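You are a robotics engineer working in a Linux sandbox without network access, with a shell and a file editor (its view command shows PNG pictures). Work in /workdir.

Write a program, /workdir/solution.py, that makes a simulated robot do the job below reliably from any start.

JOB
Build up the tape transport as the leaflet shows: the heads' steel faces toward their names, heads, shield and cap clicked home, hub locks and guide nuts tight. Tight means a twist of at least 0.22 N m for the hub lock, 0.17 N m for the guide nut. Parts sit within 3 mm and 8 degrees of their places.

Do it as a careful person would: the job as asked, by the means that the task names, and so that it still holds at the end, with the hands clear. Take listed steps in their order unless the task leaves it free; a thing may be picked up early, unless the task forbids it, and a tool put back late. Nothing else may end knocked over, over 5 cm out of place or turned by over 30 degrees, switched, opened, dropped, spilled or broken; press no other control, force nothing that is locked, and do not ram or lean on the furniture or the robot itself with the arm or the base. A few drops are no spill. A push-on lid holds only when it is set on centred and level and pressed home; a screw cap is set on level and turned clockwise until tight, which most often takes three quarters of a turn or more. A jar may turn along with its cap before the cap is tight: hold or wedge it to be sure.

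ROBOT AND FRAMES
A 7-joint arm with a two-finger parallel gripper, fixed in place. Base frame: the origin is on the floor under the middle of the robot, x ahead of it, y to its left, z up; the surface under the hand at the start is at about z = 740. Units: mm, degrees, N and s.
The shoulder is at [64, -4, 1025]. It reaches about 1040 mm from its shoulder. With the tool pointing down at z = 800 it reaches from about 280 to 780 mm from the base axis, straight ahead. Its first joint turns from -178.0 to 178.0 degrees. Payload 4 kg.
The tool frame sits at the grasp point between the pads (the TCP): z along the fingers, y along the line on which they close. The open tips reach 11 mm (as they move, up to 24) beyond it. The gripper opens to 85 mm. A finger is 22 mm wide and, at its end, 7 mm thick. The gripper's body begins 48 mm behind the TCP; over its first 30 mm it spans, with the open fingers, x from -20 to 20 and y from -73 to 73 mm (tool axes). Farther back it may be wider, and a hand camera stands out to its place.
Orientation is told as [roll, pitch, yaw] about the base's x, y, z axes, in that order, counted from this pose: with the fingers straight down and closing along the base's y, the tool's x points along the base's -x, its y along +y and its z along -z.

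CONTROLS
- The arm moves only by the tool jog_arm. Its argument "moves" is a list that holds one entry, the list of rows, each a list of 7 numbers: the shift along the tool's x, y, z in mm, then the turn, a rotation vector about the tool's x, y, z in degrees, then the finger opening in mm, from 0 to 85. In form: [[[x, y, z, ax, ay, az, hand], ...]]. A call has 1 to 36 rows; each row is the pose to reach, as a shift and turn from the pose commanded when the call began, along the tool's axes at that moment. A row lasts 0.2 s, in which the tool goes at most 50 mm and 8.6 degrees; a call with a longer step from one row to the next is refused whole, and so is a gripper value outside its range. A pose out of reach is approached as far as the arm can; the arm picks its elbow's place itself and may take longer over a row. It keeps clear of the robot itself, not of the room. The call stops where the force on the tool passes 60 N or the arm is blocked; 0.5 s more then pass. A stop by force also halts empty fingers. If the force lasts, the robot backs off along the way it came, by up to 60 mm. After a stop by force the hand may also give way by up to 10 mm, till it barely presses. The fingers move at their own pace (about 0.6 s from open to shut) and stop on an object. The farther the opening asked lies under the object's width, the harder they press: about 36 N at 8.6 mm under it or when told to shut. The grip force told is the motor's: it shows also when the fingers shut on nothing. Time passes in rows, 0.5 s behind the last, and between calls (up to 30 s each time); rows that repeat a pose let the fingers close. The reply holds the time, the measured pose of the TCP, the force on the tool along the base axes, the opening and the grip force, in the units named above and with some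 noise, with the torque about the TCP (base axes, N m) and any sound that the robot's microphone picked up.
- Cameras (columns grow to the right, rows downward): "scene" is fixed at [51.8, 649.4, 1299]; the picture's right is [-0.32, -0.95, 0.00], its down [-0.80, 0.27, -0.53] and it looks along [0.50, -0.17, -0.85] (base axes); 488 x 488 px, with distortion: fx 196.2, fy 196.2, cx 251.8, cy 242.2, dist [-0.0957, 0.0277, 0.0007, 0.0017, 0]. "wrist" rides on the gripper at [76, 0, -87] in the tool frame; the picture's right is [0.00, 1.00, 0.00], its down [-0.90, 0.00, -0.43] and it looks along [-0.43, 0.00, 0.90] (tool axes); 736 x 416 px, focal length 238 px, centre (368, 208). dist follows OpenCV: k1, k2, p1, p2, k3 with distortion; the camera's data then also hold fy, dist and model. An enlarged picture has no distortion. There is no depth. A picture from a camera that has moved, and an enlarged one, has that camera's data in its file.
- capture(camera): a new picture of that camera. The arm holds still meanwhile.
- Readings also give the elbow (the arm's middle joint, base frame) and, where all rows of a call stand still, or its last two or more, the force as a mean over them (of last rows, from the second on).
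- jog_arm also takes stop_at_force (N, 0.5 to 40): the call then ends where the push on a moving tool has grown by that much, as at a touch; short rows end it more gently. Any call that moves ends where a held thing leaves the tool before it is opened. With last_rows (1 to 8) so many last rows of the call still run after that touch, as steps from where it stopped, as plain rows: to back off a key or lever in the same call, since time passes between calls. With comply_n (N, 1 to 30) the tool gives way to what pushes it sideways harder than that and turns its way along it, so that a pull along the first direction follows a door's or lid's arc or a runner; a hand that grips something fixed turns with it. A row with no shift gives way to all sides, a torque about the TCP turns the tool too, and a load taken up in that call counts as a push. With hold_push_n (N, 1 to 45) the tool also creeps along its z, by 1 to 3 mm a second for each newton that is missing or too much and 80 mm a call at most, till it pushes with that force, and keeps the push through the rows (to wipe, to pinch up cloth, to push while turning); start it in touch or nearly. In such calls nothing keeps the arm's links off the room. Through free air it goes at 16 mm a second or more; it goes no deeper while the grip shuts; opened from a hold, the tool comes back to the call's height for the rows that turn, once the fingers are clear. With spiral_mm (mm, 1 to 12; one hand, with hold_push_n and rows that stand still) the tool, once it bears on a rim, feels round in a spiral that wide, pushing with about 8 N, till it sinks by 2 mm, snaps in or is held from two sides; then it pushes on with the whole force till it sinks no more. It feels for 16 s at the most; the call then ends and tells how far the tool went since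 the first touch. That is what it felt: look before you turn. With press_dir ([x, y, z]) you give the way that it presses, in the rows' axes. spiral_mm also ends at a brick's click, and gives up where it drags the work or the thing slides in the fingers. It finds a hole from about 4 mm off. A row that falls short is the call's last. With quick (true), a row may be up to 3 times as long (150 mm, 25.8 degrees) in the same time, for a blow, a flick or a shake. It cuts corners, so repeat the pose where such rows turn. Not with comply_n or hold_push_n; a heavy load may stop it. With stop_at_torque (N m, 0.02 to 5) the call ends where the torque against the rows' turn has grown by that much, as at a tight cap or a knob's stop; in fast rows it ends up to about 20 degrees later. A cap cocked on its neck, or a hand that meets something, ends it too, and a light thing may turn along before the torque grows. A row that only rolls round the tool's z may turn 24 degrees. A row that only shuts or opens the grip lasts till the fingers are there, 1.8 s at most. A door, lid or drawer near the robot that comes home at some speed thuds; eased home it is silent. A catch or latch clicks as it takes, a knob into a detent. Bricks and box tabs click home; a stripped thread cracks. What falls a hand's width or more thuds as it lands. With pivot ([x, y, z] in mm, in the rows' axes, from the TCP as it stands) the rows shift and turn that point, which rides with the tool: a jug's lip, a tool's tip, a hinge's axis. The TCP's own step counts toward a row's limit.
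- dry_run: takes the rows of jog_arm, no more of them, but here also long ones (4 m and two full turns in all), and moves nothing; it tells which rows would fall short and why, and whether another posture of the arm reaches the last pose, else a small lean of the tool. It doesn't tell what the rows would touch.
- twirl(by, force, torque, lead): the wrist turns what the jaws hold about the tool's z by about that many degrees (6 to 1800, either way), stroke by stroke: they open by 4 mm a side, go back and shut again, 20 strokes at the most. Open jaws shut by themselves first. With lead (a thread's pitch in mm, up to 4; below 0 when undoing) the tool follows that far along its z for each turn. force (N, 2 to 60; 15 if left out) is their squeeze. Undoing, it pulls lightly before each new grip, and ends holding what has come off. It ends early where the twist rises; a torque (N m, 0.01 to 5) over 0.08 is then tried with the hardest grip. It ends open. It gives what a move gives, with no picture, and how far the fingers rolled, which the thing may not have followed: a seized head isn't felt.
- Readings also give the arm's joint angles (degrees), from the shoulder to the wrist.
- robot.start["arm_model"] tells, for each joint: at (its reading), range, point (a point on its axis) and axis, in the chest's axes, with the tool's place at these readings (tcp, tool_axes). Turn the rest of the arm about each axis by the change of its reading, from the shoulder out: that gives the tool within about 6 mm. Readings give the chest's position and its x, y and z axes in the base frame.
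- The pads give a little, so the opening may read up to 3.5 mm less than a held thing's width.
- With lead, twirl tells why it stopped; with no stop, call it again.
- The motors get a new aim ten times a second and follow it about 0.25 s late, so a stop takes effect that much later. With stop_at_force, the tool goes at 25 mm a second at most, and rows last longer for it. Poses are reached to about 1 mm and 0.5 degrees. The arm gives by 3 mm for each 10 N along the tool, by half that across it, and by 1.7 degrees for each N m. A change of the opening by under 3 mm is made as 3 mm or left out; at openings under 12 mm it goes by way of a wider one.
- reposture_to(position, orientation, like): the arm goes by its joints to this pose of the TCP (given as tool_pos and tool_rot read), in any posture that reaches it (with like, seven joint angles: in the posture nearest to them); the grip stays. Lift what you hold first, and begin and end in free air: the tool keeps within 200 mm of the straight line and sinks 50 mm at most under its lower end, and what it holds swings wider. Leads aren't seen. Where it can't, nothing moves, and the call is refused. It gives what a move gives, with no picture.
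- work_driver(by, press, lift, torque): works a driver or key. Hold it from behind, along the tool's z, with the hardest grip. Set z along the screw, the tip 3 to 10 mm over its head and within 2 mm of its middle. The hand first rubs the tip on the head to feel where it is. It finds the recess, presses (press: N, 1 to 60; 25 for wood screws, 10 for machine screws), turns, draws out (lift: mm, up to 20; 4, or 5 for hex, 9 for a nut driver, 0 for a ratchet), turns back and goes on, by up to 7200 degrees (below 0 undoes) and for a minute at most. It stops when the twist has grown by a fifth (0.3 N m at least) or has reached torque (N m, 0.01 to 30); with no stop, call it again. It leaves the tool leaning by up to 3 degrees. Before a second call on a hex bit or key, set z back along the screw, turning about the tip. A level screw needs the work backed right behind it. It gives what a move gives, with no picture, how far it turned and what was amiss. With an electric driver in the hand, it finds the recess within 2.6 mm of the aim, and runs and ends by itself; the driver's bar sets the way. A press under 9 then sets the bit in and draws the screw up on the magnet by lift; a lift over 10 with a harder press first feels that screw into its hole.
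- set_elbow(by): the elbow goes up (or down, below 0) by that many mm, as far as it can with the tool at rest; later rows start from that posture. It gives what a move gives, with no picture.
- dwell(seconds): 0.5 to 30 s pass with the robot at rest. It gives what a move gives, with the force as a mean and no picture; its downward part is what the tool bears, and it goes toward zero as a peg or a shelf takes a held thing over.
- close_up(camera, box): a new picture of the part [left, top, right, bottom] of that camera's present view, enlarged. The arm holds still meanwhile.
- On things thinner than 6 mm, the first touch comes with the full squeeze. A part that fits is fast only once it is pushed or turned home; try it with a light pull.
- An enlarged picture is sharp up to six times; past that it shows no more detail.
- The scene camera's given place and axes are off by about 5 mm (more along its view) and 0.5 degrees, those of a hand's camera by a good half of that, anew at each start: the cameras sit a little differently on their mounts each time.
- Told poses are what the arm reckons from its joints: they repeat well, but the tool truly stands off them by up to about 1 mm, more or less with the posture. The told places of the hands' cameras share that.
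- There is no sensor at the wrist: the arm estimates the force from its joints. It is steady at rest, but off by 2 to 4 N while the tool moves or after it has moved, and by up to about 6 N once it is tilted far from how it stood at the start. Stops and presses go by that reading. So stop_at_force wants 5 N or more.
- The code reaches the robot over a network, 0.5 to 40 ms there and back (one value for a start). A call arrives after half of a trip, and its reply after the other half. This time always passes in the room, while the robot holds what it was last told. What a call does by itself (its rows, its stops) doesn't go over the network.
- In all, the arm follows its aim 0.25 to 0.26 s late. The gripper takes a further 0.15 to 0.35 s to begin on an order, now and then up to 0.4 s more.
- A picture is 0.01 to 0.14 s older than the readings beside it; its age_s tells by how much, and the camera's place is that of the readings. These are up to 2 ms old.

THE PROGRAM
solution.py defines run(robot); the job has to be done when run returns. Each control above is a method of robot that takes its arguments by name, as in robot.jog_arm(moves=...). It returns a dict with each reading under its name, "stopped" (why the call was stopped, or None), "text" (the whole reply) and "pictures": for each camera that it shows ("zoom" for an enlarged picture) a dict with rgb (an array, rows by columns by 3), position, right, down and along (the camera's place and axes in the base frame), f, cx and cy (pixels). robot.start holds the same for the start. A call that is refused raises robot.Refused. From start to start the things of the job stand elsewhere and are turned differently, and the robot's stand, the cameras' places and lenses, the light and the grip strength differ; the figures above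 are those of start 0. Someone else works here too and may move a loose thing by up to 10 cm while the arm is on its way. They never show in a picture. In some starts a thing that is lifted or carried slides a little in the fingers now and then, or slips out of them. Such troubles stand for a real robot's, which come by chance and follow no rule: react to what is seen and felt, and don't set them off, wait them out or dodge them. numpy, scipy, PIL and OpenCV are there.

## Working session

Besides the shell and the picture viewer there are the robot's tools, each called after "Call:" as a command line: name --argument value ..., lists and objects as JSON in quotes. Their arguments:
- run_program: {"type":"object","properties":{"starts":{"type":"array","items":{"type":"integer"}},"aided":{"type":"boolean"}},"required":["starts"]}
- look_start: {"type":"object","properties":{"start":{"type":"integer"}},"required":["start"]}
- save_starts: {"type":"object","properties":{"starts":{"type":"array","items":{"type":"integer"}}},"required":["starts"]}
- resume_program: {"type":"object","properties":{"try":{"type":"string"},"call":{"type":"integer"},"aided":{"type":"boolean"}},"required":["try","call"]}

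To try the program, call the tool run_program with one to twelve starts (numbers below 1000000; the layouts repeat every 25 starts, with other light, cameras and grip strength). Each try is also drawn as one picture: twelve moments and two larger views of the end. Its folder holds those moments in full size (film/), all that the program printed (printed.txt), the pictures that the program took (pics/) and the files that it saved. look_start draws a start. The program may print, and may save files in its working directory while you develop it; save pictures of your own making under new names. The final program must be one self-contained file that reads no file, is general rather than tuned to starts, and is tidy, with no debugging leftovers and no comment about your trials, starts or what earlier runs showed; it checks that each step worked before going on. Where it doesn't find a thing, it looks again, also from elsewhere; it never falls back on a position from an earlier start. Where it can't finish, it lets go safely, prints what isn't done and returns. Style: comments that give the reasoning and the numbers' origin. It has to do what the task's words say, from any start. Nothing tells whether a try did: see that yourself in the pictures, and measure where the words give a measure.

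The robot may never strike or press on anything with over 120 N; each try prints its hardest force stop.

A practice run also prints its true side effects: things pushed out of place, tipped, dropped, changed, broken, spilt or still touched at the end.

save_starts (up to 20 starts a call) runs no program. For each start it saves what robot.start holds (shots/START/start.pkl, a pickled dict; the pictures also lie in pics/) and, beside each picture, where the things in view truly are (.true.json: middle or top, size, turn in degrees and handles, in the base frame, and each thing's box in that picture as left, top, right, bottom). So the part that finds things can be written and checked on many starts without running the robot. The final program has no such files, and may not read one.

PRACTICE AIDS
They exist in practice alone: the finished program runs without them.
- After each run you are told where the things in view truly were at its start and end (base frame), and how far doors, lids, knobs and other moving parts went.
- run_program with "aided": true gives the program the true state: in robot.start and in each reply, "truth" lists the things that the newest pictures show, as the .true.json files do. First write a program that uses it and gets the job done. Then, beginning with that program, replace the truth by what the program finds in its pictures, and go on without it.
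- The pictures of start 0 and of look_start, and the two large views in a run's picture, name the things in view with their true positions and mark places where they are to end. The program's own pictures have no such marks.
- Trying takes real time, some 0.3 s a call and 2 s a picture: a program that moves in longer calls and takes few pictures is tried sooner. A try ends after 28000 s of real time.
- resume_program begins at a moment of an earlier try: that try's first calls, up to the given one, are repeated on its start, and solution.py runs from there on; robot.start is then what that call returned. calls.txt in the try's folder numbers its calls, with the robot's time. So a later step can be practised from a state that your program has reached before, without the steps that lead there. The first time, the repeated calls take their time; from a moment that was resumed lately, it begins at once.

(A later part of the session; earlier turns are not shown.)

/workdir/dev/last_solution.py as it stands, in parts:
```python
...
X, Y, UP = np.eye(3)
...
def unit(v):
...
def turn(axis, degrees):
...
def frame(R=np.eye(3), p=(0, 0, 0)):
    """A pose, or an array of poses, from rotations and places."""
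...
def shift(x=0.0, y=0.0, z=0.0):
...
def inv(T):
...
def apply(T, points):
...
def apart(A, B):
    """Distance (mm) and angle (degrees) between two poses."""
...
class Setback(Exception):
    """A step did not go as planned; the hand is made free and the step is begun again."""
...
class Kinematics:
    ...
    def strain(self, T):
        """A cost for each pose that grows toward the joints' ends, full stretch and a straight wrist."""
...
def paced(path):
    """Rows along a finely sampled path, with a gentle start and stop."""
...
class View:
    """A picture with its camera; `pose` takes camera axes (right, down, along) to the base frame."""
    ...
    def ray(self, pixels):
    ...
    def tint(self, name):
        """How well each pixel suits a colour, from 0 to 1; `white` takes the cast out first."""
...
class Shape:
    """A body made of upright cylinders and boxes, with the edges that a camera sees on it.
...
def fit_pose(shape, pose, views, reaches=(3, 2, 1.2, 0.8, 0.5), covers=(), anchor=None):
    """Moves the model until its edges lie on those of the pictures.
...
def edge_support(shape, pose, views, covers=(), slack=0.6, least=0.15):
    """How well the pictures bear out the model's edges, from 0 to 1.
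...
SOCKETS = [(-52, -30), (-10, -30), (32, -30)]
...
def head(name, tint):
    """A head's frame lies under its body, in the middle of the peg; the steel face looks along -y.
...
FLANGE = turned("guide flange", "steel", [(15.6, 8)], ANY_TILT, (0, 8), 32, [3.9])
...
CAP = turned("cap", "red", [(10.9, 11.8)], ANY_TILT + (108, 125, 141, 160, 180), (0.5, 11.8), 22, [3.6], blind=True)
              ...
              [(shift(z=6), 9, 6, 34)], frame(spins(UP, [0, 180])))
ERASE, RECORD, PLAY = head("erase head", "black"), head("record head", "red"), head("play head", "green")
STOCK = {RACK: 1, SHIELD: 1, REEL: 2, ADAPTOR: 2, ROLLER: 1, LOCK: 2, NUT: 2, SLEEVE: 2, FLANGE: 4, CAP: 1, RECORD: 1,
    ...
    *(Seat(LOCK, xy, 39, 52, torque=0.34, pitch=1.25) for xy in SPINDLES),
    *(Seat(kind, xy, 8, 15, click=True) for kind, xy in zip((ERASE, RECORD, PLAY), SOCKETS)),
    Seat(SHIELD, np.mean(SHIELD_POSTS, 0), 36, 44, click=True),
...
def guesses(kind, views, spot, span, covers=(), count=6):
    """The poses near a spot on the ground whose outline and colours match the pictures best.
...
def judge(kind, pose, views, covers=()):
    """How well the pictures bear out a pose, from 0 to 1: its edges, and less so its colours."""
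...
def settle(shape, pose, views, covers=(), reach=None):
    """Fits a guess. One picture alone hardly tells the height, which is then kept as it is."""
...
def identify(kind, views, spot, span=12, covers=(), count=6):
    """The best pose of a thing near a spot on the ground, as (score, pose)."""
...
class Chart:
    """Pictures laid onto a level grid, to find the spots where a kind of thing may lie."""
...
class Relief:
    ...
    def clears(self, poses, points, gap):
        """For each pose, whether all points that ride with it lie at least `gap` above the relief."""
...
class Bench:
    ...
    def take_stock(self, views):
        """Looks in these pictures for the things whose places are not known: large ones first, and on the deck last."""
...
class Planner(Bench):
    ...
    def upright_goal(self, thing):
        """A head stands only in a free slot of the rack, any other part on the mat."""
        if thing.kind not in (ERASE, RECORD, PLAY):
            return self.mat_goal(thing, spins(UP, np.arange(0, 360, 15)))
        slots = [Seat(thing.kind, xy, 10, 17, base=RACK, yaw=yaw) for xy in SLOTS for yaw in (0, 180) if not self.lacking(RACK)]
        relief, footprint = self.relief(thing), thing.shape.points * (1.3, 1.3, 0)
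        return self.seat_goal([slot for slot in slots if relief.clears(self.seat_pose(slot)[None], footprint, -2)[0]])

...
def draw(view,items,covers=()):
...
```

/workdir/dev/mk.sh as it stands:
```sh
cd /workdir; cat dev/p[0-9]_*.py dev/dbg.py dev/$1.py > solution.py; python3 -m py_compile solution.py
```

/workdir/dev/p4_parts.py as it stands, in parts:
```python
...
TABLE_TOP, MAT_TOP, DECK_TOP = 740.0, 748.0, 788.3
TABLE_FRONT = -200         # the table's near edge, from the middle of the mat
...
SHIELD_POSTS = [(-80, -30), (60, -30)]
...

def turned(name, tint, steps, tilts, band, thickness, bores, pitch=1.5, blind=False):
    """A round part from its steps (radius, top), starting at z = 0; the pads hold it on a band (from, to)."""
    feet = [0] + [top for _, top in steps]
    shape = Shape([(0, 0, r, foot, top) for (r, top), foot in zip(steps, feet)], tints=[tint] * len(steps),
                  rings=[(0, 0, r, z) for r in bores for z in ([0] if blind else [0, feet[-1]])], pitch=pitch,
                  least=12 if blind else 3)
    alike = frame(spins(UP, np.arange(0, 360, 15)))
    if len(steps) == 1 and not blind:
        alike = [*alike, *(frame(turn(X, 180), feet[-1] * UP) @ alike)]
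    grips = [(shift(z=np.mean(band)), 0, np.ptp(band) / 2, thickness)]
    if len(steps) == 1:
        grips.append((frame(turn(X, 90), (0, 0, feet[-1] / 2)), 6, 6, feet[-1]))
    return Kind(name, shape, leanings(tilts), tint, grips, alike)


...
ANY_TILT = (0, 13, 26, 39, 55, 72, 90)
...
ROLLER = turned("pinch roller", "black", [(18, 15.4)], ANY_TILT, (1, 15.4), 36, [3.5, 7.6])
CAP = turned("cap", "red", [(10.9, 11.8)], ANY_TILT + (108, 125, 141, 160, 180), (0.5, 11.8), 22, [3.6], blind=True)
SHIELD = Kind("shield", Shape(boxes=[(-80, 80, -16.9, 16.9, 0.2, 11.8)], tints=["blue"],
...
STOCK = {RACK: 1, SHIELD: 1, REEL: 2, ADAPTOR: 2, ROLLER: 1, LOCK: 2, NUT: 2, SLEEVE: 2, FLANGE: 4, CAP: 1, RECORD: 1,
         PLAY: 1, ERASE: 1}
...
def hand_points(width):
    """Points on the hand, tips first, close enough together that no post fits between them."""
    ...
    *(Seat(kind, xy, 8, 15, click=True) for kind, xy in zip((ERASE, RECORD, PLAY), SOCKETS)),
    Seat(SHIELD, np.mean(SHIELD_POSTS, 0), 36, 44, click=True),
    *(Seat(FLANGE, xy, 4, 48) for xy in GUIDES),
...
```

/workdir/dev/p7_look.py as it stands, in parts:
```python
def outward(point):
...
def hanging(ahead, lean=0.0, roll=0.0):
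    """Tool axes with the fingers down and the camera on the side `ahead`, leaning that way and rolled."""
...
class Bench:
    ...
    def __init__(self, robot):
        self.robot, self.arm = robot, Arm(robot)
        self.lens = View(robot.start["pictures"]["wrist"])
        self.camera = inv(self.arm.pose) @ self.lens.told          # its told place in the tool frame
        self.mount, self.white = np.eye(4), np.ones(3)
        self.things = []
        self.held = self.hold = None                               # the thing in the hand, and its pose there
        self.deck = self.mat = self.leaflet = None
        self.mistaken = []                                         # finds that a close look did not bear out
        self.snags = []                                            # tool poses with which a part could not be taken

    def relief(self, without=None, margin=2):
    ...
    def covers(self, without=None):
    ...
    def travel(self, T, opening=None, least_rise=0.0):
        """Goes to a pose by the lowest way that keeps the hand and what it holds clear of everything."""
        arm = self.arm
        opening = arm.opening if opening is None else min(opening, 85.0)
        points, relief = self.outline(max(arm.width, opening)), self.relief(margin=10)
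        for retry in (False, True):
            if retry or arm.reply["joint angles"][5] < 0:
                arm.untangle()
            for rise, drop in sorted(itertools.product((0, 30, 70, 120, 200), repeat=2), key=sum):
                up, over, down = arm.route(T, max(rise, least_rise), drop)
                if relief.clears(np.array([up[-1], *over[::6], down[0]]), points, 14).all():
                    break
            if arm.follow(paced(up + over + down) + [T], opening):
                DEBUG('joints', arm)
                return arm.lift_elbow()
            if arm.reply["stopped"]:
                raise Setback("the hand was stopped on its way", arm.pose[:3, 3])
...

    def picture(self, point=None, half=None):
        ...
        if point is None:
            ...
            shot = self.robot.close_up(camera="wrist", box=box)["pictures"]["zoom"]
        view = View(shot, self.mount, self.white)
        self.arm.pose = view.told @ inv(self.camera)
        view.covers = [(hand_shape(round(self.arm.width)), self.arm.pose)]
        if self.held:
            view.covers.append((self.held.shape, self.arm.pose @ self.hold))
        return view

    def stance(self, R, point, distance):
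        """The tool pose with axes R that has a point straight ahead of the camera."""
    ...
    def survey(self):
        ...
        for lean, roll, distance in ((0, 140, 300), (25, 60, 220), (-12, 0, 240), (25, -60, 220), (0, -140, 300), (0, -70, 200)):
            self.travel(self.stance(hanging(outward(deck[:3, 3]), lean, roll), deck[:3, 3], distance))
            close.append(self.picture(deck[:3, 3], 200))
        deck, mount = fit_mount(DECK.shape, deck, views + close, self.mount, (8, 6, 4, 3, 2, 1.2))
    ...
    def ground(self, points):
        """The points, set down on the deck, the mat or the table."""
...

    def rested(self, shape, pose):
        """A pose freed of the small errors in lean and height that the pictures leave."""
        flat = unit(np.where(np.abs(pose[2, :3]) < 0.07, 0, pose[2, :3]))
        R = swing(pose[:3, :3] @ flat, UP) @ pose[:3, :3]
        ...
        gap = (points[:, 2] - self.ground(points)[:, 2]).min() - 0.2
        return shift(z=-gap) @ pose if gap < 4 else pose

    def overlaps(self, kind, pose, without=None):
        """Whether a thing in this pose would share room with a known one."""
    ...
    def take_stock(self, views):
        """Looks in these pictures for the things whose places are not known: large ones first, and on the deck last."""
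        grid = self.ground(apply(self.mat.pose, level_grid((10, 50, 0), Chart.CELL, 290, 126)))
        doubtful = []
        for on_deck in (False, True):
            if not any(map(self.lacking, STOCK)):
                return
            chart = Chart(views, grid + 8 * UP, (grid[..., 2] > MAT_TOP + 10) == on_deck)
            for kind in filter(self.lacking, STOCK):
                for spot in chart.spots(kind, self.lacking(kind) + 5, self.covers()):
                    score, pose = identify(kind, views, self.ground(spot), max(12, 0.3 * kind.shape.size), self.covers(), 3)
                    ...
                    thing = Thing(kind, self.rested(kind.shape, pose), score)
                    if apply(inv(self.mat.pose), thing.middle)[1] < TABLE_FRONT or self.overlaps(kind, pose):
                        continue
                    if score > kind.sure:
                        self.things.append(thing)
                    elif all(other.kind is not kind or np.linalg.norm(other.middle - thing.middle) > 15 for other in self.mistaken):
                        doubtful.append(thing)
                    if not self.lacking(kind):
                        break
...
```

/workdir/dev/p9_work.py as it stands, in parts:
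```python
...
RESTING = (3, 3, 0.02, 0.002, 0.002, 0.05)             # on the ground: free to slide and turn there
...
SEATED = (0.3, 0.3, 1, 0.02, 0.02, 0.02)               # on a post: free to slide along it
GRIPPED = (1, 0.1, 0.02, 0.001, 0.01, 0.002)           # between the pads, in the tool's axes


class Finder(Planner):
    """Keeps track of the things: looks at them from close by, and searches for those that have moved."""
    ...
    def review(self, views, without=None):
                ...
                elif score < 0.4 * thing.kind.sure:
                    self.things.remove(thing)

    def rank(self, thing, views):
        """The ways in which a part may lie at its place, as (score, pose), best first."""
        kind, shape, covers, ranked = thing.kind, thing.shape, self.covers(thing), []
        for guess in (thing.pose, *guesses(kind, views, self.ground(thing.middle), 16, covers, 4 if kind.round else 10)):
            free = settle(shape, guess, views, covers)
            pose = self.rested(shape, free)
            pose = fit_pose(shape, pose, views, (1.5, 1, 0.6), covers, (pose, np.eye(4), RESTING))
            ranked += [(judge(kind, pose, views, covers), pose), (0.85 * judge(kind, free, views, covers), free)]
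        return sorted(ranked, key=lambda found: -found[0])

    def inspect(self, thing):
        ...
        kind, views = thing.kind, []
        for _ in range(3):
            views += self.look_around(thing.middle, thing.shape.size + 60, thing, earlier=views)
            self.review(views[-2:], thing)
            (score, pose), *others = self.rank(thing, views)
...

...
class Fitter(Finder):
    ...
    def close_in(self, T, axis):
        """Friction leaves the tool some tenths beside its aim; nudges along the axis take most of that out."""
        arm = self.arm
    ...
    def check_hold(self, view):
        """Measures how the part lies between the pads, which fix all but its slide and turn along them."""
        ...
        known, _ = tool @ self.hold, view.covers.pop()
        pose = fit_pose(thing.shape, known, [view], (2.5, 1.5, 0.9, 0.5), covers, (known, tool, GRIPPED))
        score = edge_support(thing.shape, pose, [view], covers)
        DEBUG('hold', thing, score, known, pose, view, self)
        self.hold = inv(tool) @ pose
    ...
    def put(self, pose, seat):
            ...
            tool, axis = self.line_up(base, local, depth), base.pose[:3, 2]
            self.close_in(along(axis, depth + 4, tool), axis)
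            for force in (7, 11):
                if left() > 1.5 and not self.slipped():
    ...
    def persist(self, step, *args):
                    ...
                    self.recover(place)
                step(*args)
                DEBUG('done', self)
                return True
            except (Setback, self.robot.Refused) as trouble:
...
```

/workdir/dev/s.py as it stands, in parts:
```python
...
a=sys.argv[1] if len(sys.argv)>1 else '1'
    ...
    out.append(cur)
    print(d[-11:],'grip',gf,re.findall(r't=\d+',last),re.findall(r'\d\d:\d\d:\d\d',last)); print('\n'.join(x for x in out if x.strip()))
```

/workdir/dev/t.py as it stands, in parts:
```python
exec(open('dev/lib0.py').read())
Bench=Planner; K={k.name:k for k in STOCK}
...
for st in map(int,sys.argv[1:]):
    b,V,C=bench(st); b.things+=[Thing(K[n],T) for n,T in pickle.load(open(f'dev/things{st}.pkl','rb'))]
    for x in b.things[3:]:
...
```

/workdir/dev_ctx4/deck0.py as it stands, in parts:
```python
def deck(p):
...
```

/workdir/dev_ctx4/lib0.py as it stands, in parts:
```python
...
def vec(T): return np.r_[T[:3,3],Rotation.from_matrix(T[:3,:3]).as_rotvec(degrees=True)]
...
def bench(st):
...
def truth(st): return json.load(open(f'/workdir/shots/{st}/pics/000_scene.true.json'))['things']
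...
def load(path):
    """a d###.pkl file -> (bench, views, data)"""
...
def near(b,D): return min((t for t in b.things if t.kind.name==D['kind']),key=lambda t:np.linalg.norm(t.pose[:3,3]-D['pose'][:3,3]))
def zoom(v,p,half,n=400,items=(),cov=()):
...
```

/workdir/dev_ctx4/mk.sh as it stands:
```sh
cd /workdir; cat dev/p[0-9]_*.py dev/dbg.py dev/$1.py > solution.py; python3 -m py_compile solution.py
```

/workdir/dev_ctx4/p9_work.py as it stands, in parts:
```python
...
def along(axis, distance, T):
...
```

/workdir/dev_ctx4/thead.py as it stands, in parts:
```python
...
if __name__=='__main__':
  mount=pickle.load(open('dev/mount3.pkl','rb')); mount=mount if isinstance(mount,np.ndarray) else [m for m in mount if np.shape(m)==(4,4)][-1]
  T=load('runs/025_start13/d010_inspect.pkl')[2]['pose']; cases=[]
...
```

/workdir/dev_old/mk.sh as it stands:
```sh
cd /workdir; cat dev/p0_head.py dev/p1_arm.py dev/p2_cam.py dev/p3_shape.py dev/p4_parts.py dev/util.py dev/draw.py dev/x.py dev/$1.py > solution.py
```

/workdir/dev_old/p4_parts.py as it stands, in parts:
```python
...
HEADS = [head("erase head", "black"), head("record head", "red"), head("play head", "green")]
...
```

View /workdir/view/a.jpg

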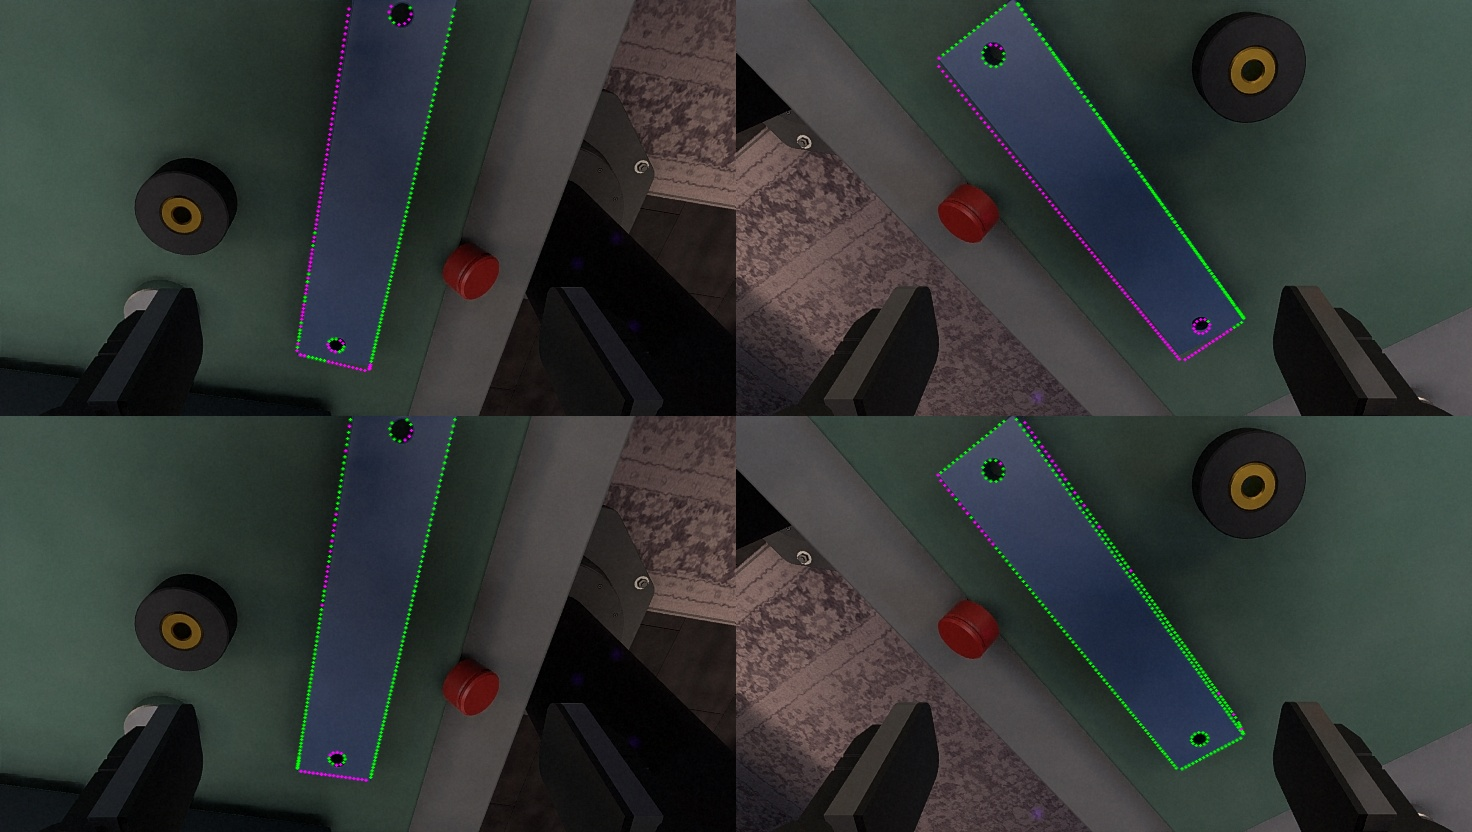

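```bash
cd /workdir; cat > dev/x.py <<'EOF'
exec(open('dev/lib0.py').read())
M=pickle.load(open('dev/mount3.pkl','rb')); 
if not isinstance(M,np.ndarray): print(type(M),len(M)); M=[m for m in M if np.abs(m[:3,3]).max()<20][0]
V=[]
for i in range(6):
    d=pickle.load(open(f'runs/011_start3/cap{i}.pkl','rb')); V.append(View(d,M))
# where the sights meet
A=np.zeros((3,3)); g=np.zeros(3)
for v in V:
    t=v.tint('red'); y,x=np.nonzero(t>.5); r=v.ray([np.median(x),np.median(y)]); P=np.eye(3)-np.outer(r,r); A+=P; g+=P@v.pose[:3,3]
c=np.linalg.solve(A,g); print(c)
s,p=identify(CAP,V,np.r_[c[:2],748 if c[2]>752 else 740]); print(s,vec(p),p[2,:3])
ims=[zoom(v,c,14,250) for v in V]
res=[]
for H,flip in itertools.product((12,13,14,15,16),(0,1)):
    sh=Shape([(0,0,10.9,0.4,H-0.8)],rings=[(0,0,10,H)],pitch=1.5)
    P=p@(frame(turn(X,180),(0,0,12)) if flip else np.eye(4))
    best=max(((edge_support(sh,q,V,(),.3),q) for dz in (-3,-1.5,0) for q in [fit_pose(sh,P@shift(z=dz),V,(1.5,1,.6,.4))]),key=lambda a:a[0])
    print(H,flip,round(best[0],2),vec(best[1]),best[1][2,:3]); res.append((best[0],best[1],sh))
_,q,sh=max(res,key=lambda r:r[0])
cv2.imwrite('view/a.jpg',np.vstack([np.hstack(ims),np.hstack([zoom(v,c,14,250,[(sh,q)]) for v in V])]))
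EOF
python3 dev/x.py
```

```text
Traceback (most recent call last):
  File "/workdir/dev/x.py", line 6, in <module>
    d=pickle.load(open(f'runs/011_start3/cap{i}.pkl','rb')); V.append(View(d,M))
                                                                      ~~~~^^^^^
  File "/workdir/dev/p2_cam.py", line 14, in __init__
    self.rgb = picture["rgb"]
               ~~~~~~~^^^^^^^
KeyError: 'rgb'
```

View /workdir/view/a.jpg

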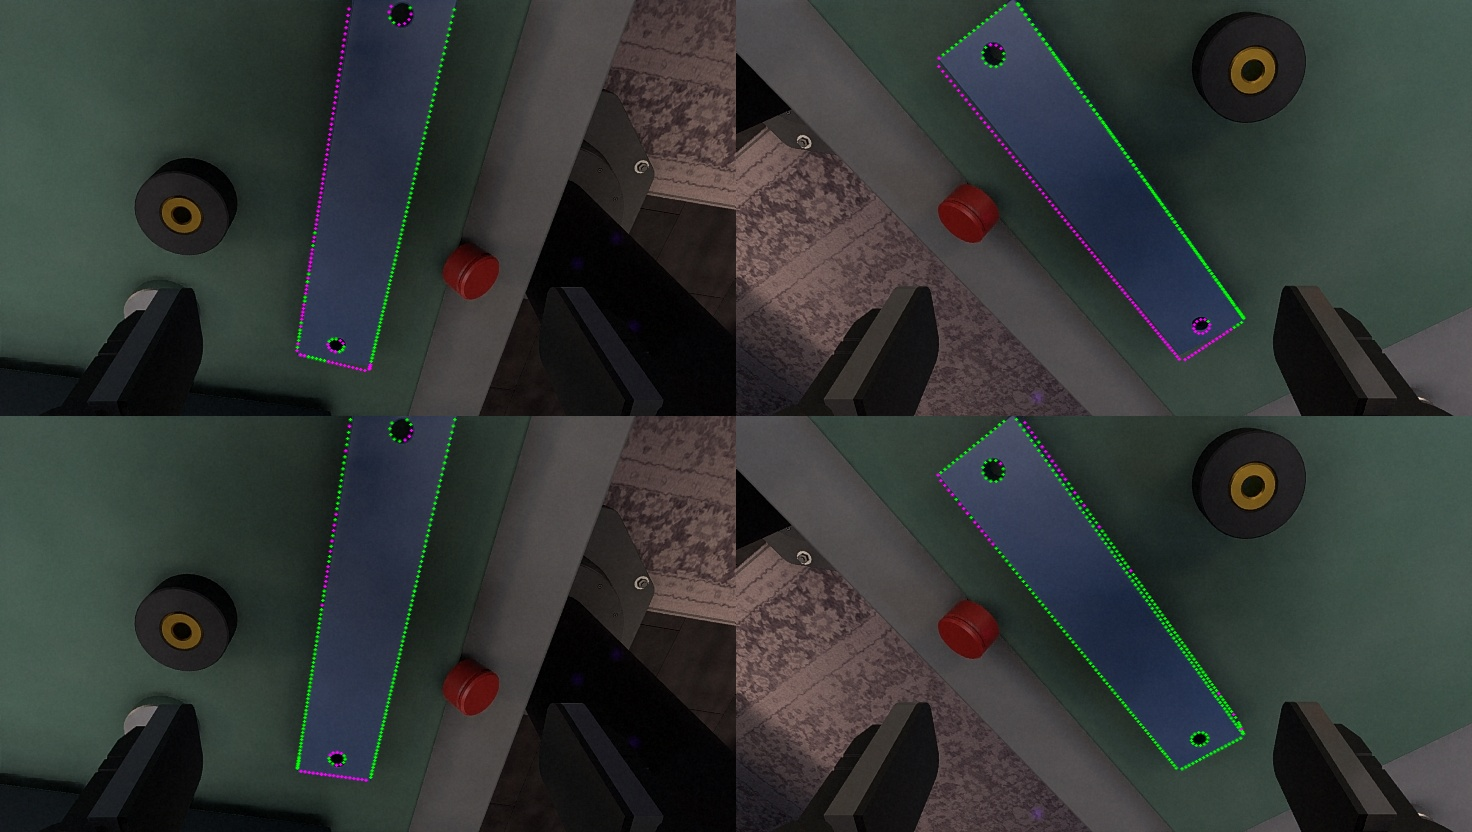

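```bash
cd /workdir; python3 -c "
import pickle; d=pickle.load(open('runs/011_start3/cap0.pkl','rb')); print(d.keys()); print({k:(v.keys() if hasattr(v,'keys') else type(v)) for k,v in d.items()})"; sed -i "s/V.append(View(d,M))/d=d.get('pictures',d); d=d.get('zoom',d); d.setdefault('rgb',cv2.imread(f'runs\/011_start3\/cap{i}.png')[:,:,::-1].copy()); V.append(View(d,M))/" dev/x.py; python3 dev/x.py
```

```text
dict_keys(['stopped', 'text', '5.89 times; it has an f, cx and cy of its own', 'pictures'])
{'stopped': <class 'NoneType'>, 'text': <class 'str'>, '5.89 times; it has an f, cx and cy of its own': <class 'str'>, 'pictures': dict_keys(['zoom'])}
[513.42 192.73 756.37]
0.5844556961643628 [513.22 193.29 748.24  -0.25   0.43   0.  ] [-0.01 -0.    1.  ]
12 0 0.36 [513.33 193.25 748.84  -0.51  -0.72   0.  ] [ 0.01 -0.01  1.  ]
12 1 0.39 [513.25 193.38 760.39 179.61   0.     0.23] [ 0.    0.01 -1.  ]
13 0 0.38 [513.26 193.26 747.88  -0.37  -0.11   0.  ] [ 0.   -0.01  1.  ]
13 1 0.42 [513.28 193.36 760.42 179.55   0.    -0.14] [-0.    0.01 -1.  ]
14 0 0.36 [513.32 193.22 746.91  -0.59  -0.44   0.  ] [ 0.01 -0.01  1.  ]
14 1 0.4 [513.32 193.38 760.43 179.69   0.    -0.28] [-0.    0.01 -1.  ]
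15 0 0.37 [513.3  193.15 745.91  -0.8   -0.49   0.  ] [ 0.01 -0.01  1.  ]
15 1 0.39 [513.33 193.35 760.52 179.34   0.    -1.46] [-0.02  0.01 -1.  ]
16 0 0.35 [513.13 193.18 744.99  -0.61   0.56   0.  ] [-0.01 -0.01  1.  ]
16 1 0.38 [513.33 193.37 760.5  179.62   0.    -1.27] [-0.01  0.01 -1.  ]
```

View /workdir/view/a.jpg

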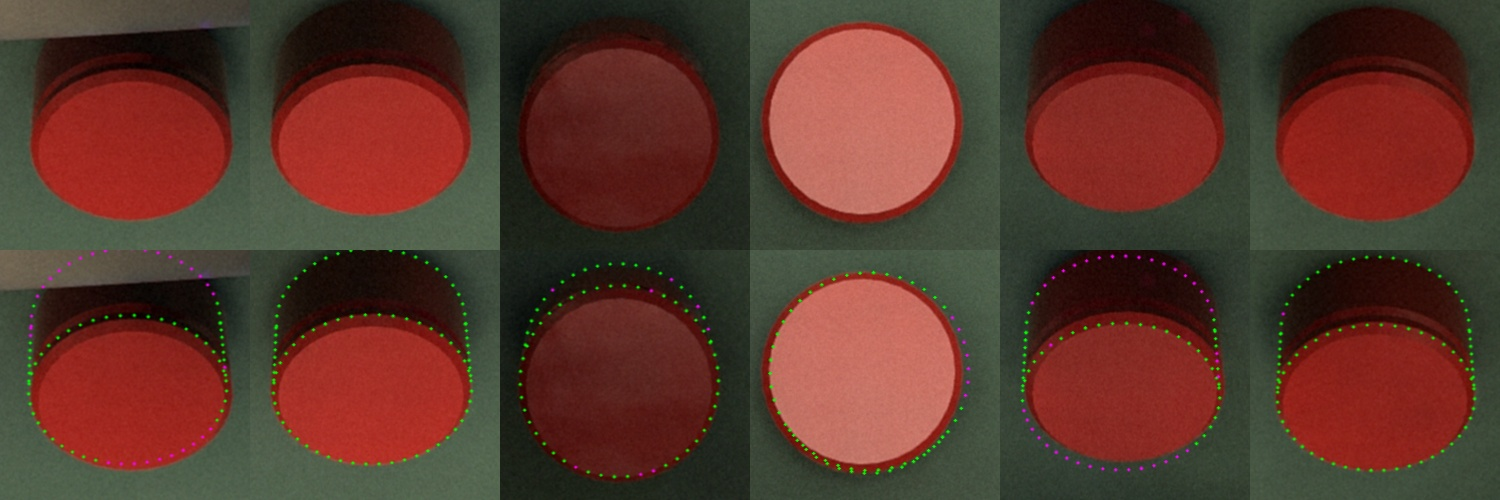

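```bash
cd /workdir; python3 dev/s.py 034_start1 | grep -v JOINTS | cut -c1-170 | sed -n 8,50p; cat > dev/x.py <<'EOF'
exec(open('dev/lib0.py').read())
b,V,D=load(glob.glob('runs/034_start2/d001_survey.pkl')[0])
for t in truth(2):
    if 'flange' in t['name']: print(t['centre'],t['tilt'])
def DEBUG(tag,*a):
    if tag=='cand' and a[0] in (FLANGE,PLAY): print(a[0].name,round(a[1][0],2),a[1][1][:3,3],a[1][1][2,:3])
b.take_stock(V[:6])
cv2.imwrite('view/a.jpg',np.vstack([np.hstack([draw(v,[(t.shape,t.pose) for t in b.things[3:]],.7) for v in V[i:i+3]]) for i in (0,3)]))
EOF
python3 dev/x.py
```

```text
022 hubloc i0.80 h.70(-0.5,1.6) p11.4 p4.1
   v.79(-0.3,-0.8,3.5) ok
027 hubloc i0.72 h.69 p3.3 p3.3 v.80(-0.1,-0.2,2.9) ok
032 erahea i0.58/0.51 up-0.00
033 erahea i0.54/0.38 up0.00 >mat h.78(-1.2,2.1) p0.8
036 erahea i0.61/0.48 up0.00 L67/22
   h.68(-0.3,-1.9) p5.5 p3.2* p0.3 v.54 ok
041 rechea i0.57/0.44 up-0.00 >mat
   SETBACK the record head did not lie right between the fingers t=496 call=253 F=[-0.1 -0.8 0.6] w=44.3 [414.5 256.1 785.5]
043 rechea i0.67/0.48 up0.00 L15/15 >mat
   SETBACK the hand was stopped on its way t=528 call=265 F=[-1.8 -1.5 0.1] w=14.3 stopped in row 7: the held thing left the tool; the commanded pose is now t [545. 339.8
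    search; lacking {} d045_search
046 rechea i0.68/0.50 up-0.00 L6/0 >mat h.60(-1.4,1.5) p0.3
049 rechea i0.64/0.52 up0.00
050 rechea i0.53/0.36 up-0.00 L68/23 h.73 loc0.58(1.5,-0.2) p5.4 p3.7* p-0.0 v.79(-1.5,-0.4,0.3) ok
055 plahea i0.64/0.51 up-0.00
056 plahea i0.60/0.44 up0.00 L52/37
   l.04/.04
   SETBACK the play head has moved t=685 call=338 F=[-1.1 -2.4 2.6] w=39.1 [610.18 398.88 811.98]
    untangle [9.1, 51.8, -17.1, 95.9, 88.3, -26.5, -42.5] [ 19.83 50.06 0. 96.44 -97.65 37.62 135.8 ]
058 plahea i0.07/0.06 MV22 up0.71
   SETBACK the play head is not where it was t=708 call=350 F=[-0.7 -0.6 0.3] w=85.2 [597.27 410.23 839.5 ]
    search; lacking {} d059_search
060 plahea i0.61/0.51 up0.00
061 plahea i0.57/0.40 up0.00 L45/45
   h.79(-1.2,-2.3) loc0.66(1.0,0.3) p3.7 p2.1* p-2.0 v.66 ok
066 shi i0.49/0.32 MV7 L8/0 l.45/.40 h.47 loc0.56(1.0,-0.2) p0.9.* p-3.9 v.65 ok
071 guifla i0.76 h.76(-1.2,0.8) p42.5 p0.1 v.78 ok
076 guifla i0.73 h.74 p30.2 p-0.5 v.81 ok
081 guisle i0.78 h.69(-0.6,2.2) p34.8 p0.2 v.63 ok
086 guisle i0.61 up0.00 L45/45
   h.63 loc0.43(0.8,-0.0) p-1.9
   v.73(0.6,1.2,-0.7) ok
091 guifla i0.78 h.74 p7.4 p7.2 v.74 ok
096 guifla i0.71 h.76 p-0.2 v.76 ok
101 guinut i0.08 MV5 up-0.07
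   SETBACK the guide nut is not where it was t=1140 call=584 F=[-2.1 0.5 1.8] w=85.2 [400.33 2.59 885.6 ]
    search; lacking {'guide nut': 1} d102_search
103 guinut i0.65 h.76(-1.3,0.3) p6.6 p6.6
   v.76(0.3,-0.6,6.0) ok
    search; lacking {} d108_search
109 guinut i0.07/0.04 MV5 up-0.06
   SETBACK the guide nut is not where it was t=1232 call=639 F=[-2.4 -1.4 0.8] w=85.2 [398.54 -8.57 885.08]
[264.0, 480.0, 752.0] 0
[129.0, 580.0, 752.0] 0
[589.0, 223.0, 752.0] 0
[880.0, 136.0, 744.0] 0
guide flange 0.65 [588.26 222.43 748.43] [-0.01  0.    1.  ]
guide flange 0.52 [263.85 478.85 748.28] [-0.07 -0.09  0.99]
guide flange 0.74 [129.58 579.76 752.49] [-0.04  0.13  0.99]
guide flange 0.62 [877.84 136.16 739.99] [-0.05 -0.03  1.  ]
guide flange 0.2 [208.24 581.19 758.26] [ 0.63 -0.63  0.45]
guide flange 0.2 [179.36 466.82 748.46] [-0.07  0.04  1.  ]
guide flange 0.16 [792.68 209.08 755.6 ] [ 0.82 -0.57  0.  ]
guide flange 0.25 [599.12 -87.33 755.59] [ 0.93 -0.32 -0.16]
guide flange 0.32 [222.99 829.36 754.82] [-0.88 -0.41  0.24]
play head 0.15 [192.89 467.15 760.3 ] [ 0.04 -1.   -0.03]
play head 0.32 [115.01 639.09 756.34] [ 0.1  -0.06  0.99]
play head 0.23 [770.08 204.06 766.24] [-0.92 -0.29 -0.28]
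play head 0.16 [235.75 391.53 753.65] [-0.42 -0.86  0.28]
play head 0.19 [232.07 399.67 759.89] [-0.93 -0.37 -0.01]
play head 0.15 [211.88 588.6  754.22] [-0.   -0.83  0.55]
guide flange 0.0 [405.06 269.32 785.6 ] [0. 0. 1.]
guide flange 0.54 [468.84 354.26 798.97] [-0.66  0.74  0.1 ]
guide flange 0.0 [431.95 296.17 784.7 ] [0. 0. 1.]
guide flange 0.48 [463.65 235.07 800.46] [-0.66  0.69  0.31]
guide flange 0.27 [335.65 274.23 802.85] [-0.66  0.75  0.02]
guide flange 0.25 [523.44 322.76 798.04] [-0.66  0.69  0.28]
play head 0.32 [494.17 323.91 796.44] [ 0.37 -0.93  0.02]
play head 0.27 [495.93 310.56 800.46] [ 0.01 -0.97 -0.23]
play head 0.2 [493.75 307.68 798.15] [ 0.02 -0.97 -0.23]
play head 0.24 [498.02 313.67 803.32] [-0.   -0.98 -0.22]
play head 0.21 [546.35 334.14 799.63] [ 0.17 -0.95 -0.27]
play head 0.22 [523.18 303.3  788.31] [-0.08 -0.98 -0.19]
```

```bash
cd /workdir; python3 - <<'EOF'
import re
def sub(f,a,b,n=1):
    s=open(f).read(); assert s.count(a)>=1,(f,a); open(f,'w').write(s.replace(a,b) if n==0 else s.replace(a,b,n))
# pictures stand on the tool's reading
sub('dev/p7_look.py','''        view = View(shot, self.mount, self.white)
        self.arm.pose = view.told @ inv(self.camera)
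''','''        view = View(shot, self.mount, self.white)
        # The camera's told place strays from the tool's by half a millimetre with the posture, and
        # moves go by the tool's. The picture's axes are told more finely, though.
        self.arm.pose = frame(view.told[:3, :3] @ self.camera[:3, :3].T, self.arm.pose[:3, 3])
        view.told = self.arm.pose @ self.camera
        view.pose = view.told @ self.mount
''')
sub('dev/p7_look.py','paced(up + over + down) + [T], opening','paced(up + over + down) + [T, T], opening')
sub('dev/p7_look.py','''            self.travel(self.stance(hanging(outward(deck[:3, 3]), lean, roll), deck[:3, 3], distance))
''','''            tools = np.array([self.stance(hanging(outward(deck[:3, 3]), lean + more, roll), deck[:3, 3], distance)
                              for more in (0, 10, -10, 20, -20)])
            self.travel(tools[np.argmin(self.arm.kin.strain(tools) + (0, 0.3, 0.3, 0.8, 0.8))])
''')
sub('dev/p7_look.py','''    def rested(self, shape, pose):
        """A pose freed of the small errors in lean and height that the pictures leave."""
        flat = unit(np.where(np.abs(pose[2, :3]) < 0.07, 0, pose[2, :3]))''','''    def rested(self, shape, pose, doubt=4):
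        """A pose freed of the errors in lean (degrees) and height (mm) that the pictures leave."""
        flat = unit(np.where(np.abs(pose[2, :3]) < math.radians(doubt), 0, pose[2, :3]))''')
sub('dev/p7_look.py','if gap < 4 else pose','if gap < doubt else pose')
sub('dev/p7_look.py','''        self.snags = [] ''','''        self.dropped = set()                                       # kinds that may have fallen onto the deck
        self.snags = [] ''')
sub('dev/p7_look.py','''        for on_deck in (False, True):
            if not any(map(self.lacking, STOCK)):
                return
            chart = Chart(views, grid + 8 * UP, (grid[..., 2] > MAT_TOP + 10) == on_deck)
            for kind in filter(self.lacking, STOCK):
''','''        for on_deck, kinds in ((False, STOCK), (True, self.dropped)):
            if not any(map(self.lacking, kinds)):
                continue
            chart = Chart(views, grid + 8 * UP, (grid[..., 2] > MAT_TOP + 10) == on_deck)
            for kind in filter(self.lacking, kinds):
''')
sub('dev/p7_look.py','''                    if apply(inv(self.mat.pose), thing.middle)[1] < TABLE_FRONT or self.overlaps(kind, pose):
                        continue
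                    if score > kind.sure:
                        self.things.append(thing)
                    elif all(other.kind is not kind or np.linalg.norm(other.middle - thing.middle) > 15 for other in self.mistaken):
                        doubtful.append(thing)
''','''                    if apply(inv(self.mat.pose), thing.middle)[1] < TABLE_FRONT or self.overlaps(kind, pose):
                        continue
                    if all(other.kind is not kind or np.linalg.norm(other.middle - thing.middle) > 15 or score > 1.2 * other.score
                           for other in self.mistaken):
                        (self.things if score > kind.sure and not on_deck else doubtful).append(thing)
''')
sub('dev/p7_look.py','large ones first, and on the deck last.','large ones first, doubtful ones last.')
sub('dev/p9_work.py','''        kind, shape, covers, ranked = thing.kind, thing.shape, self.covers(thing), []
        for guess in (thing.pose, *guesses(kind, views, self.ground(thing.middle), 16, covers, 4 if kind.round else 10)):
            free = settle(shape, guess, views, covers)
            pose = self.rested(shape, free)
            pose = fit_pose(shape, pose, views, (1.5, 1, 0.6), covers, (pose, np.eye(4), RESTING))
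            ranked += [(judge(kind, pose, views, covers), pose), (0.85 * judge(kind, free, views, covers), free)]
''','''        kind, shape, covers = thing.kind, thing.shape, self.covers(thing)
        free = [settle(shape, guess, views, covers) for guess in
                (thing.pose, *guesses(kind, views, self.ground(thing.middle), 16, covers, 4 if kind.round else 10))]
        ranked = [(0.85 * judge(kind, pose, views, covers), pose) for pose in free]
        for pose in [self.rested(shape, pose) for pose in free] + [self.rested(shape, pose, 15) for pose in free[:2]]:
            pose = fit_pose(shape, pose, views, (2, 1.2, 0.6), covers, (pose, np.eye(4), RESTING))
            ranked.append((judge(kind, pose, views, covers), pose))
''')
sub('dev/p9_work.py','''            self.things.remove(thing)
            raise Setback(f"the {thing.kind.name} is not on its seat"''','''            self.things.remove(thing)
            self.dropped.add(thing.kind)
            raise Setback(f"the {thing.kind.name} is not on its seat"''')
sub('dev/p9_work.py','''            self.things.remove(thing)
            self.held = None
''','''            self.things.remove(thing)
            self.dropped.add(thing.kind)
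            self.held = None
''')
sub('dev/p9_work.py','''                step(*args)
''','''                step(*args)
                self.dropped.clear()
''')
sub('dev/p9_work.py','''"""Friction leaves the tool some tenths beside its aim; nudges along the axis take most of that out."""''','''"""Friction leaves the tool about 0.4 mm beside its aim; where it is more, a nudge takes that out."""''')
sub('dev/p9_work.py','''        for _ in range(3):
            miss = T[:3, 3] - arm.pose[:3, 3]
            if np.linalg.norm(np.cross(miss, axis)) < 0.25:''','''        for _ in range(3):
            miss = T[:3, 3] - arm.pose[:3, 3]
            if np.linalg.norm(np.cross(miss, axis)) < 0.5:''')
sub('dev/p9_work.py','''        pose = fit_pose(thing.shape, known, [view], (2.5, 1.5, 0.9, 0.5), covers, (known, tool, GRIPPED))
        score = edge_support(thing.shape, pose, [view], covers)
''','''        middle = frame(p=apply(self.hold, thing.shape.middle))

        def fitted(guess, spreads):
            pose = fit_pose(thing.shape, guess, [view], (2.5, 1.5, 0.9, 0.5), covers, (guess, tool, spreads))
            return edge_support(thing.shape, pose, [view], covers), pose

        score, pose = fitted(known, GRIPPED)
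        if score < 0.55 or apart(pose, known)[0] > 2.5:
            slides = [fitted(tool @ middle @ frame(turn(Y, pitch), (x, 0, 0)) @ inv(middle) @ self.hold, SLID)
                      for x in range(-9, 10, 3) for pitch in (-24, -12, 0, 12, 24)]
            score, pose = max([(score + 0.08, pose), *slides], key=lambda found: found[0])
''')
sub('dev/p9_work.py','''in the tool's axes

''','''in the tool's axes
SLID = (3, 0.1, 0.5, 0.001, 0.05, 0.002)               # the same, once it has slid there

''')
sub('dev/p9_work.py','''            self.close_in(along(axis, depth + 4, tool), axis)
''','''            if not self.relief(margin=0).clears(along(axis, depth + 4, tool)[None], hand_points(round(arm.width)), 0)[0]:
                raise Setback(f"the {thing.kind.name} has turned in the fingers")
            self.close_in(along(axis, depth + 4, tool), axis)
''')
sub('dev/p4_parts.py','''def turned(name, tint, steps, tilts, band, thickness, bores, pitch=1.5, blind=False):
    """A round part from its steps (radius, top), starting at z = 0; the pads hold it on a band (from, to)."""
    feet = [0] + [top for _, top in steps]
    shape = Shape([(0, 0, r, foot, top) for (r, top), foot in zip(steps, feet)], tints=[tint] * len(steps),
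                  rings=[(0, 0, r, z) for r in bores for z in ([0] if blind else [0, feet[-1]])], pitch=pitch,
                  least=12 if blind else 3)
''','''def turned(name, tint, steps, tilts, band, thickness, bores, pitch=1.5, blind=None):
    """A round part from its steps (radius, top), starting at z = 0; the pads hold it on a band (from, to).

    A `blind` bore ends at that height, where a groove runs round the part.
    """
    feet = [0] + [top for _, top in steps]
    rings = [(0, 0, r, 0) for r in bores] + [(0, 0, steps[0][0], blind) if blind else (0, 0, r, feet[-1]) for r in bores]
    shape = Shape([(0, 0, r, foot, top) for (r, top), foot in zip(steps, feet)], tints=[tint] * len(steps),
                  rings=rings, pitch=pitch, least=12 if blind else 3)
''')
sub('dev/p4_parts.py','[(10.9, 11.8)], ANY_TILT + (108, 125, 141, 160, 180), (0.5, 11.8), 22, [3.6], blind=True)','[(10.8, 12.6)], ANY_TILT + (108, 125, 141, 160, 180), (0.5, 12.6), 22, [3.6], blind=10)')
sub('dev/p4_parts.py','np.mean(SHIELD_POSTS, 0), 36, 44','np.mean(SHIELD_POSTS, 0), 35, 44')
EOF
cat > dev/x.py <<'EOF'
exec(open('dev/lib0.py').read())
for f in ('d124_inspect','d066_inspect'):
    b,V,D=load(f'runs/034_start1/{f}.pkl'); th=near(b,D); t=time.time()
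    for s,p in b.rank(th,V)[:5]: print(f,round(s,2),p[:3,3],p[2,:3])
    print(time.time()-t)
def DEBUG(tag,th,score,known,pose,view,b): H=b.arm.pose; print(tag,round(score,2),(pose-known)[:3,3]@H[:3,:3],Rotation.from_matrix(pose[:3,:3]@known[:3,:3].T).as_rotvec(degrees=True)@H[:3,:3])
for f in ('d126_hold','d068_hold'):
    b,V,D=load(f'runs/034_start1/{f}.pkl'); b.hold=inv(b.arm.pose)@D['known']; V[0].covers.append(None); t=time.time(); b.check_hold(V[0]); print(time.time()-t)
s=''
for f in sorted(glob.glob('runs/03[24]_*/d0[3-6]*_hold.pkl')):
    b,V,D=load(f)
    if 'head' not in D['kind']: continue
    th=b.held; H=b.arm.pose; p=D['pose']; cov=b.covers(); g=p@shift(y=-1)@frame(turn(UP,180))@shift(y=1)
    q=fit_pose(th.shape,g,V,(2.5,1.5,.9,.5),cov,(g,H,GRIPPED))
    s+=f'{th.kind.name[:3]} e{edge_support(th.shape,p,V,cov):.2f}/{edge_support(th.shape,q,V,cov):.2f} j{judge(th.kind,p,V,cov):.2f}/{judge(th.kind,q,V,cov):.2f} | '
print(s); s=''
for f in sorted(glob.glob('runs/03[24]_*/d0[3-6]*_verify.pkl')):
    b,V,D=load(f)
    if 'head' not in D['kind']: continue
    th=near(b,D); p=D['pose']; cov=b.covers(th); g=p@frame(turn(UP,180))
    q=fit_pose(th.shape,g,V,(2,1.2,.7),cov,(g,g,SEATED))
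    s+=f'{th.kind.name[:3]} j{judge(th.kind,p,V,cov):.2f}/{judge(th.kind,q,V,cov):.2f} | '
print(s)
for st in (0,2,5,7,9,12,13,16,19):
    b,V,C=bench(st); P=[T for n,T in pickle.load(open(f'dev/things{st}.pkl','rb')) if n=='cap'][0]
    print(st,[round(x,2) for x in (identify(CAP,V,b.ground(apply(P,(0,0,6))),12,b.covers(),3)[0],P[2,2])],end=' ')
EOF
python3 dev/x.py
```

```text
d124_inspect 0.65 [ 321.9  -227.86  746.4 ] [0.58 0.   0.82]
d124_inspect 0.65 [ 321.9  -227.86  746.4 ] [0.58 0.   0.82]
d124_inspect 0.6 [ 321.93 -228.07  746.63] [ 0.6 -0.   0.8]
d124_inspect 0.6 [ 321.93 -228.07  746.63] [ 0.6 -0.   0.8]
d124_inspect 0.55 [ 321.97 -227.86  746.64] [0.58 0.01 0.82]
1.1583406925201416
d066_inspect 0.53 [ 369.87 -255.15  748.  ] [-0. -0.  1.]
d066_inspect 0.52 [ 369.84 -255.15  748.  ] [-0. -0.  1.]
d066_inspect 0.49 [ 368.69 -255.27  750.45] [-0.    0.15  0.99]
d066_inspect 0.49 [ 368.69 -255.27  750.45] [-0.    0.15  0.99]
d066_inspect 0.48 [ 367.43 -255.21  744.85] [-0.03  0.18  0.98]
2.4368176460266113
hold 0.63 [-1.36  0.49 -2.39] [ 0.02  8.11 -0.05]
1.6245722770690918
hold 0.59 [-0.71  0.74  1.9 ] [ 0.04 -0.52  0.11]
1.5334391593933105
era e0.76/0.40 j0.76/0.41 | rec e0.71/0.37 j0.35/0.14 | pla e0.69/0.37 j0.71/0.38 | era e0.78/0.38 j0.66/0.33 | era e0.68/0.38 j0.64/0.33 | rec e0.60/0.40 j0.63/0.36 | rec e0.73/0.52 j0.74/0.48 | pla e0.79/0.33 j0.81/0.29 | era e0.65/0.46 j0.66/0.37 | era e0.66/0.36 j0.48/0.27 | rec e0.61/0.15 j0.60/0.11 | rec e0.69/0.34 j0.71/0.34 | rec e0.74/0.32 j0.76/0.32 | pla e0.76/0.26 j0.77/0.26 | pla e0.62/0.36 j0.50/0.26 | pla e0.67/0.37 j0.56/0.27 | 
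era j0.57/0.23 | rec j0.79/0.30 | era j0.54/0.29 | rec j0.79/0.34 | pla j0.66/0.29 | era j0.67/0.25 | rec j0.78/0.25 | pla j0.69/0.17 | pla j0.71/0.22 | pla j0.67/0.24 | 
0 [np.float64(0.41), np.float64(-0.05)] 2 [np.float64(0.43), np.float64(-0.03)] 5 [np.float64(0.61), np.float64(1.0)] 7 [np.float64(0.55), np.float64(0.99)] 9 [np.float64(0.54), np.float64(1.0)] 12 [np.float64(0.65), np.float64(1.0)] 13 [np.float64(0.65), np.float64(1.0)] 16 [np.float64(0.49), np.float64(0.99)] 19 [np.float64(0.54), np.float64(1.0)] 
```

```bash
cd /workdir; cat > dev/ed.py <<'EOF'
def sub(f,a,b):
    import glob
    f=glob.glob(f'/workdir/dev/{f}_*.py')[0] if len(f)==2 else f
    s=open(f).read(); assert s.count(a)==1,(f,s.count(a),a); open(f,'w').write(s.replace(a,b))
EOF
python3 - <<'EOF'
exec(open('dev/ed.py').read())
sub('p9','''            slides = [fitted(tool @ middle @ frame(turn(Y, pitch), (x, 0, 0)) @ inv(middle) @ self.hold, SLID)
                      for x in range(-9, 10, 3) for pitch in (-24, -12, 0, 12, 24)]
            score, pose = max([(score + 0.08, pose), *slides], key=lambda found: found[0])
''','''            others = [fitted(tool @ middle @ frame(turn(Y, pitch), (x, 0, 0)) @ inv(middle) @ self.hold, SLID)
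                      for x in range(-9, 10, 3) for pitch in (-24, -12, 0, 12, 24)]
            if thing.kind in HEADS:
                others.append(fitted(known @ frame(turn(UP, 180), (0, -2, 0)), GRIPPED))       # face and back mistaken
            score, pose = max([(score + 0.08, pose), *others], key=lambda found: found[0])
''')
sub('p9','''            if not self.relief(margin=0).clears(along(axis, depth + 4, tool)[None], hand_points(round(arm.width)), 0)[0]:
''','''            near = along(axis, depth + 4, tool)
            if apart(arm.pose, near)[1] > 30 or not self.relief(margin=0).clears(near[None], hand_points(round(arm.width)), 0)[0]:
''')
sub('p9','self.close_in(along(axis, depth + 4, tool), axis)','self.close_in(near, axis)')
sub('p4','ERASE, RECORD, PLAY = head(','HEADS = ERASE, RECORD, PLAY = head(')
sub('p4','zip((ERASE, RECORD, PLAY), SOCKETS)','zip(HEADS, SOCKETS)')
sub('p8','not in (ERASE, RECORD, PLAY)','not in HEADS')
EOF
sed -i 's/print(d\[-11:\]/print(d[-11:]/; s/elif w\[0\] in(.close.,.down.,.stage.): pass/elif w[0] in("close","down","stage"): pass\n        elif w[0]=="JOINTS": cur+=" J" if n[12]<10 else ""/' dev/s.py; sh dev/mk.sh e10
```

```text
(no output)
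```

Call:
run_program --starts '[3]'

```text
start 3: the program ran to its end; ended at 1123 s after 567 calls; force stops 0; side effects: none; picture: runs/039_start3/film.png
truly, at the start (base frame, mm): transport deck middle [424.0, 410.0, 794.0], turned -45.0 degrees; reel table middle [327.0, 670.0, 758.0], turned 44.0 degrees; hub adaptor middle [220.0, 802.0, 763.0], turned 73.0 degrees; guide flange middle [233.0, 532.0, 752.0], turned -96.0 degrees; guide flange middle [213.0, 631.0, 752.0], turned -45.0 degrees; guide sleeve middle [197.0, 565.0, 756.0], turned -45.0 degrees; reel table middle [672.0, 297.0, 758.0], turned -45.0 degrees; hub adaptor middle [743.0, 190.0, 763.0], turned 62.0 degrees; guide flange middle [593.0, 218.0, 752.0], turned -166.0 degrees; guide flange middle [848.0, 228.0, 748.0], turned 59.0 degrees; guide sleeve middle [617.0, 142.0, 756.0], turned 90.0 degrees; pinch roller middle [665.0, 108.0, 756.0], turned -118.0 degrees; hub lock middle [261.0, 726.0, 756.0], turned 34.0 degrees; guide nut middle [41.0, 643.0, 754.0], turned 28.0 degrees; hub lock middle [774.0, 52.0, 748.0], turned 5.0 degrees; guide nut middle [834.0, 149.0, 746.0], turned 105.0 degrees
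truly, at the end (base frame, mm): transport deck middle [424.0, 410.0, 794.0], turned -45.0 degrees; reel table middle [400.0, 528.0, 801.0], turned 29.0 degrees; hub adaptor middle [400.0, 528.0, 812.0], turned 104.0 degrees; guide flange middle [284.0, 480.0, 820.0], turned -60.0 degrees; reel table middle [542.0, 387.0, 801.0], turned -30.0 degrees; hub adaptor middle [541.0, 386.0, 812.0], turned 92.0 degrees; guide flange middle [494.0, 271.0, 796.0], turned -151.0 degrees; guide flange middle [494.0, 271.0, 820.0], turned 134.0 degrees; guide sleeve middle [494.0, 271.0, 808.0], turned 104.0 degrees; pinch roller middle [416.0, 286.0, 801.0], turned -88.0 degrees; hub lock middle [400.0, 528.0, 839.0], turned 22.0 degrees; guide nut middle [284.0, 480.0, 836.0], turned -10.0 degrees; hub lock middle [542.0, 387.0, 839.0], turned 47.0 degrees; guide nut middle [494.0, 271.0, 836.0], turned 165.0 degrees; black erase head middle [366.0, 425.0, 804.0], turned -47.0 degrees; head shield middle [396.0, 396.0, 828.0], turned 135.0 degrees
All parts are fitted.
```

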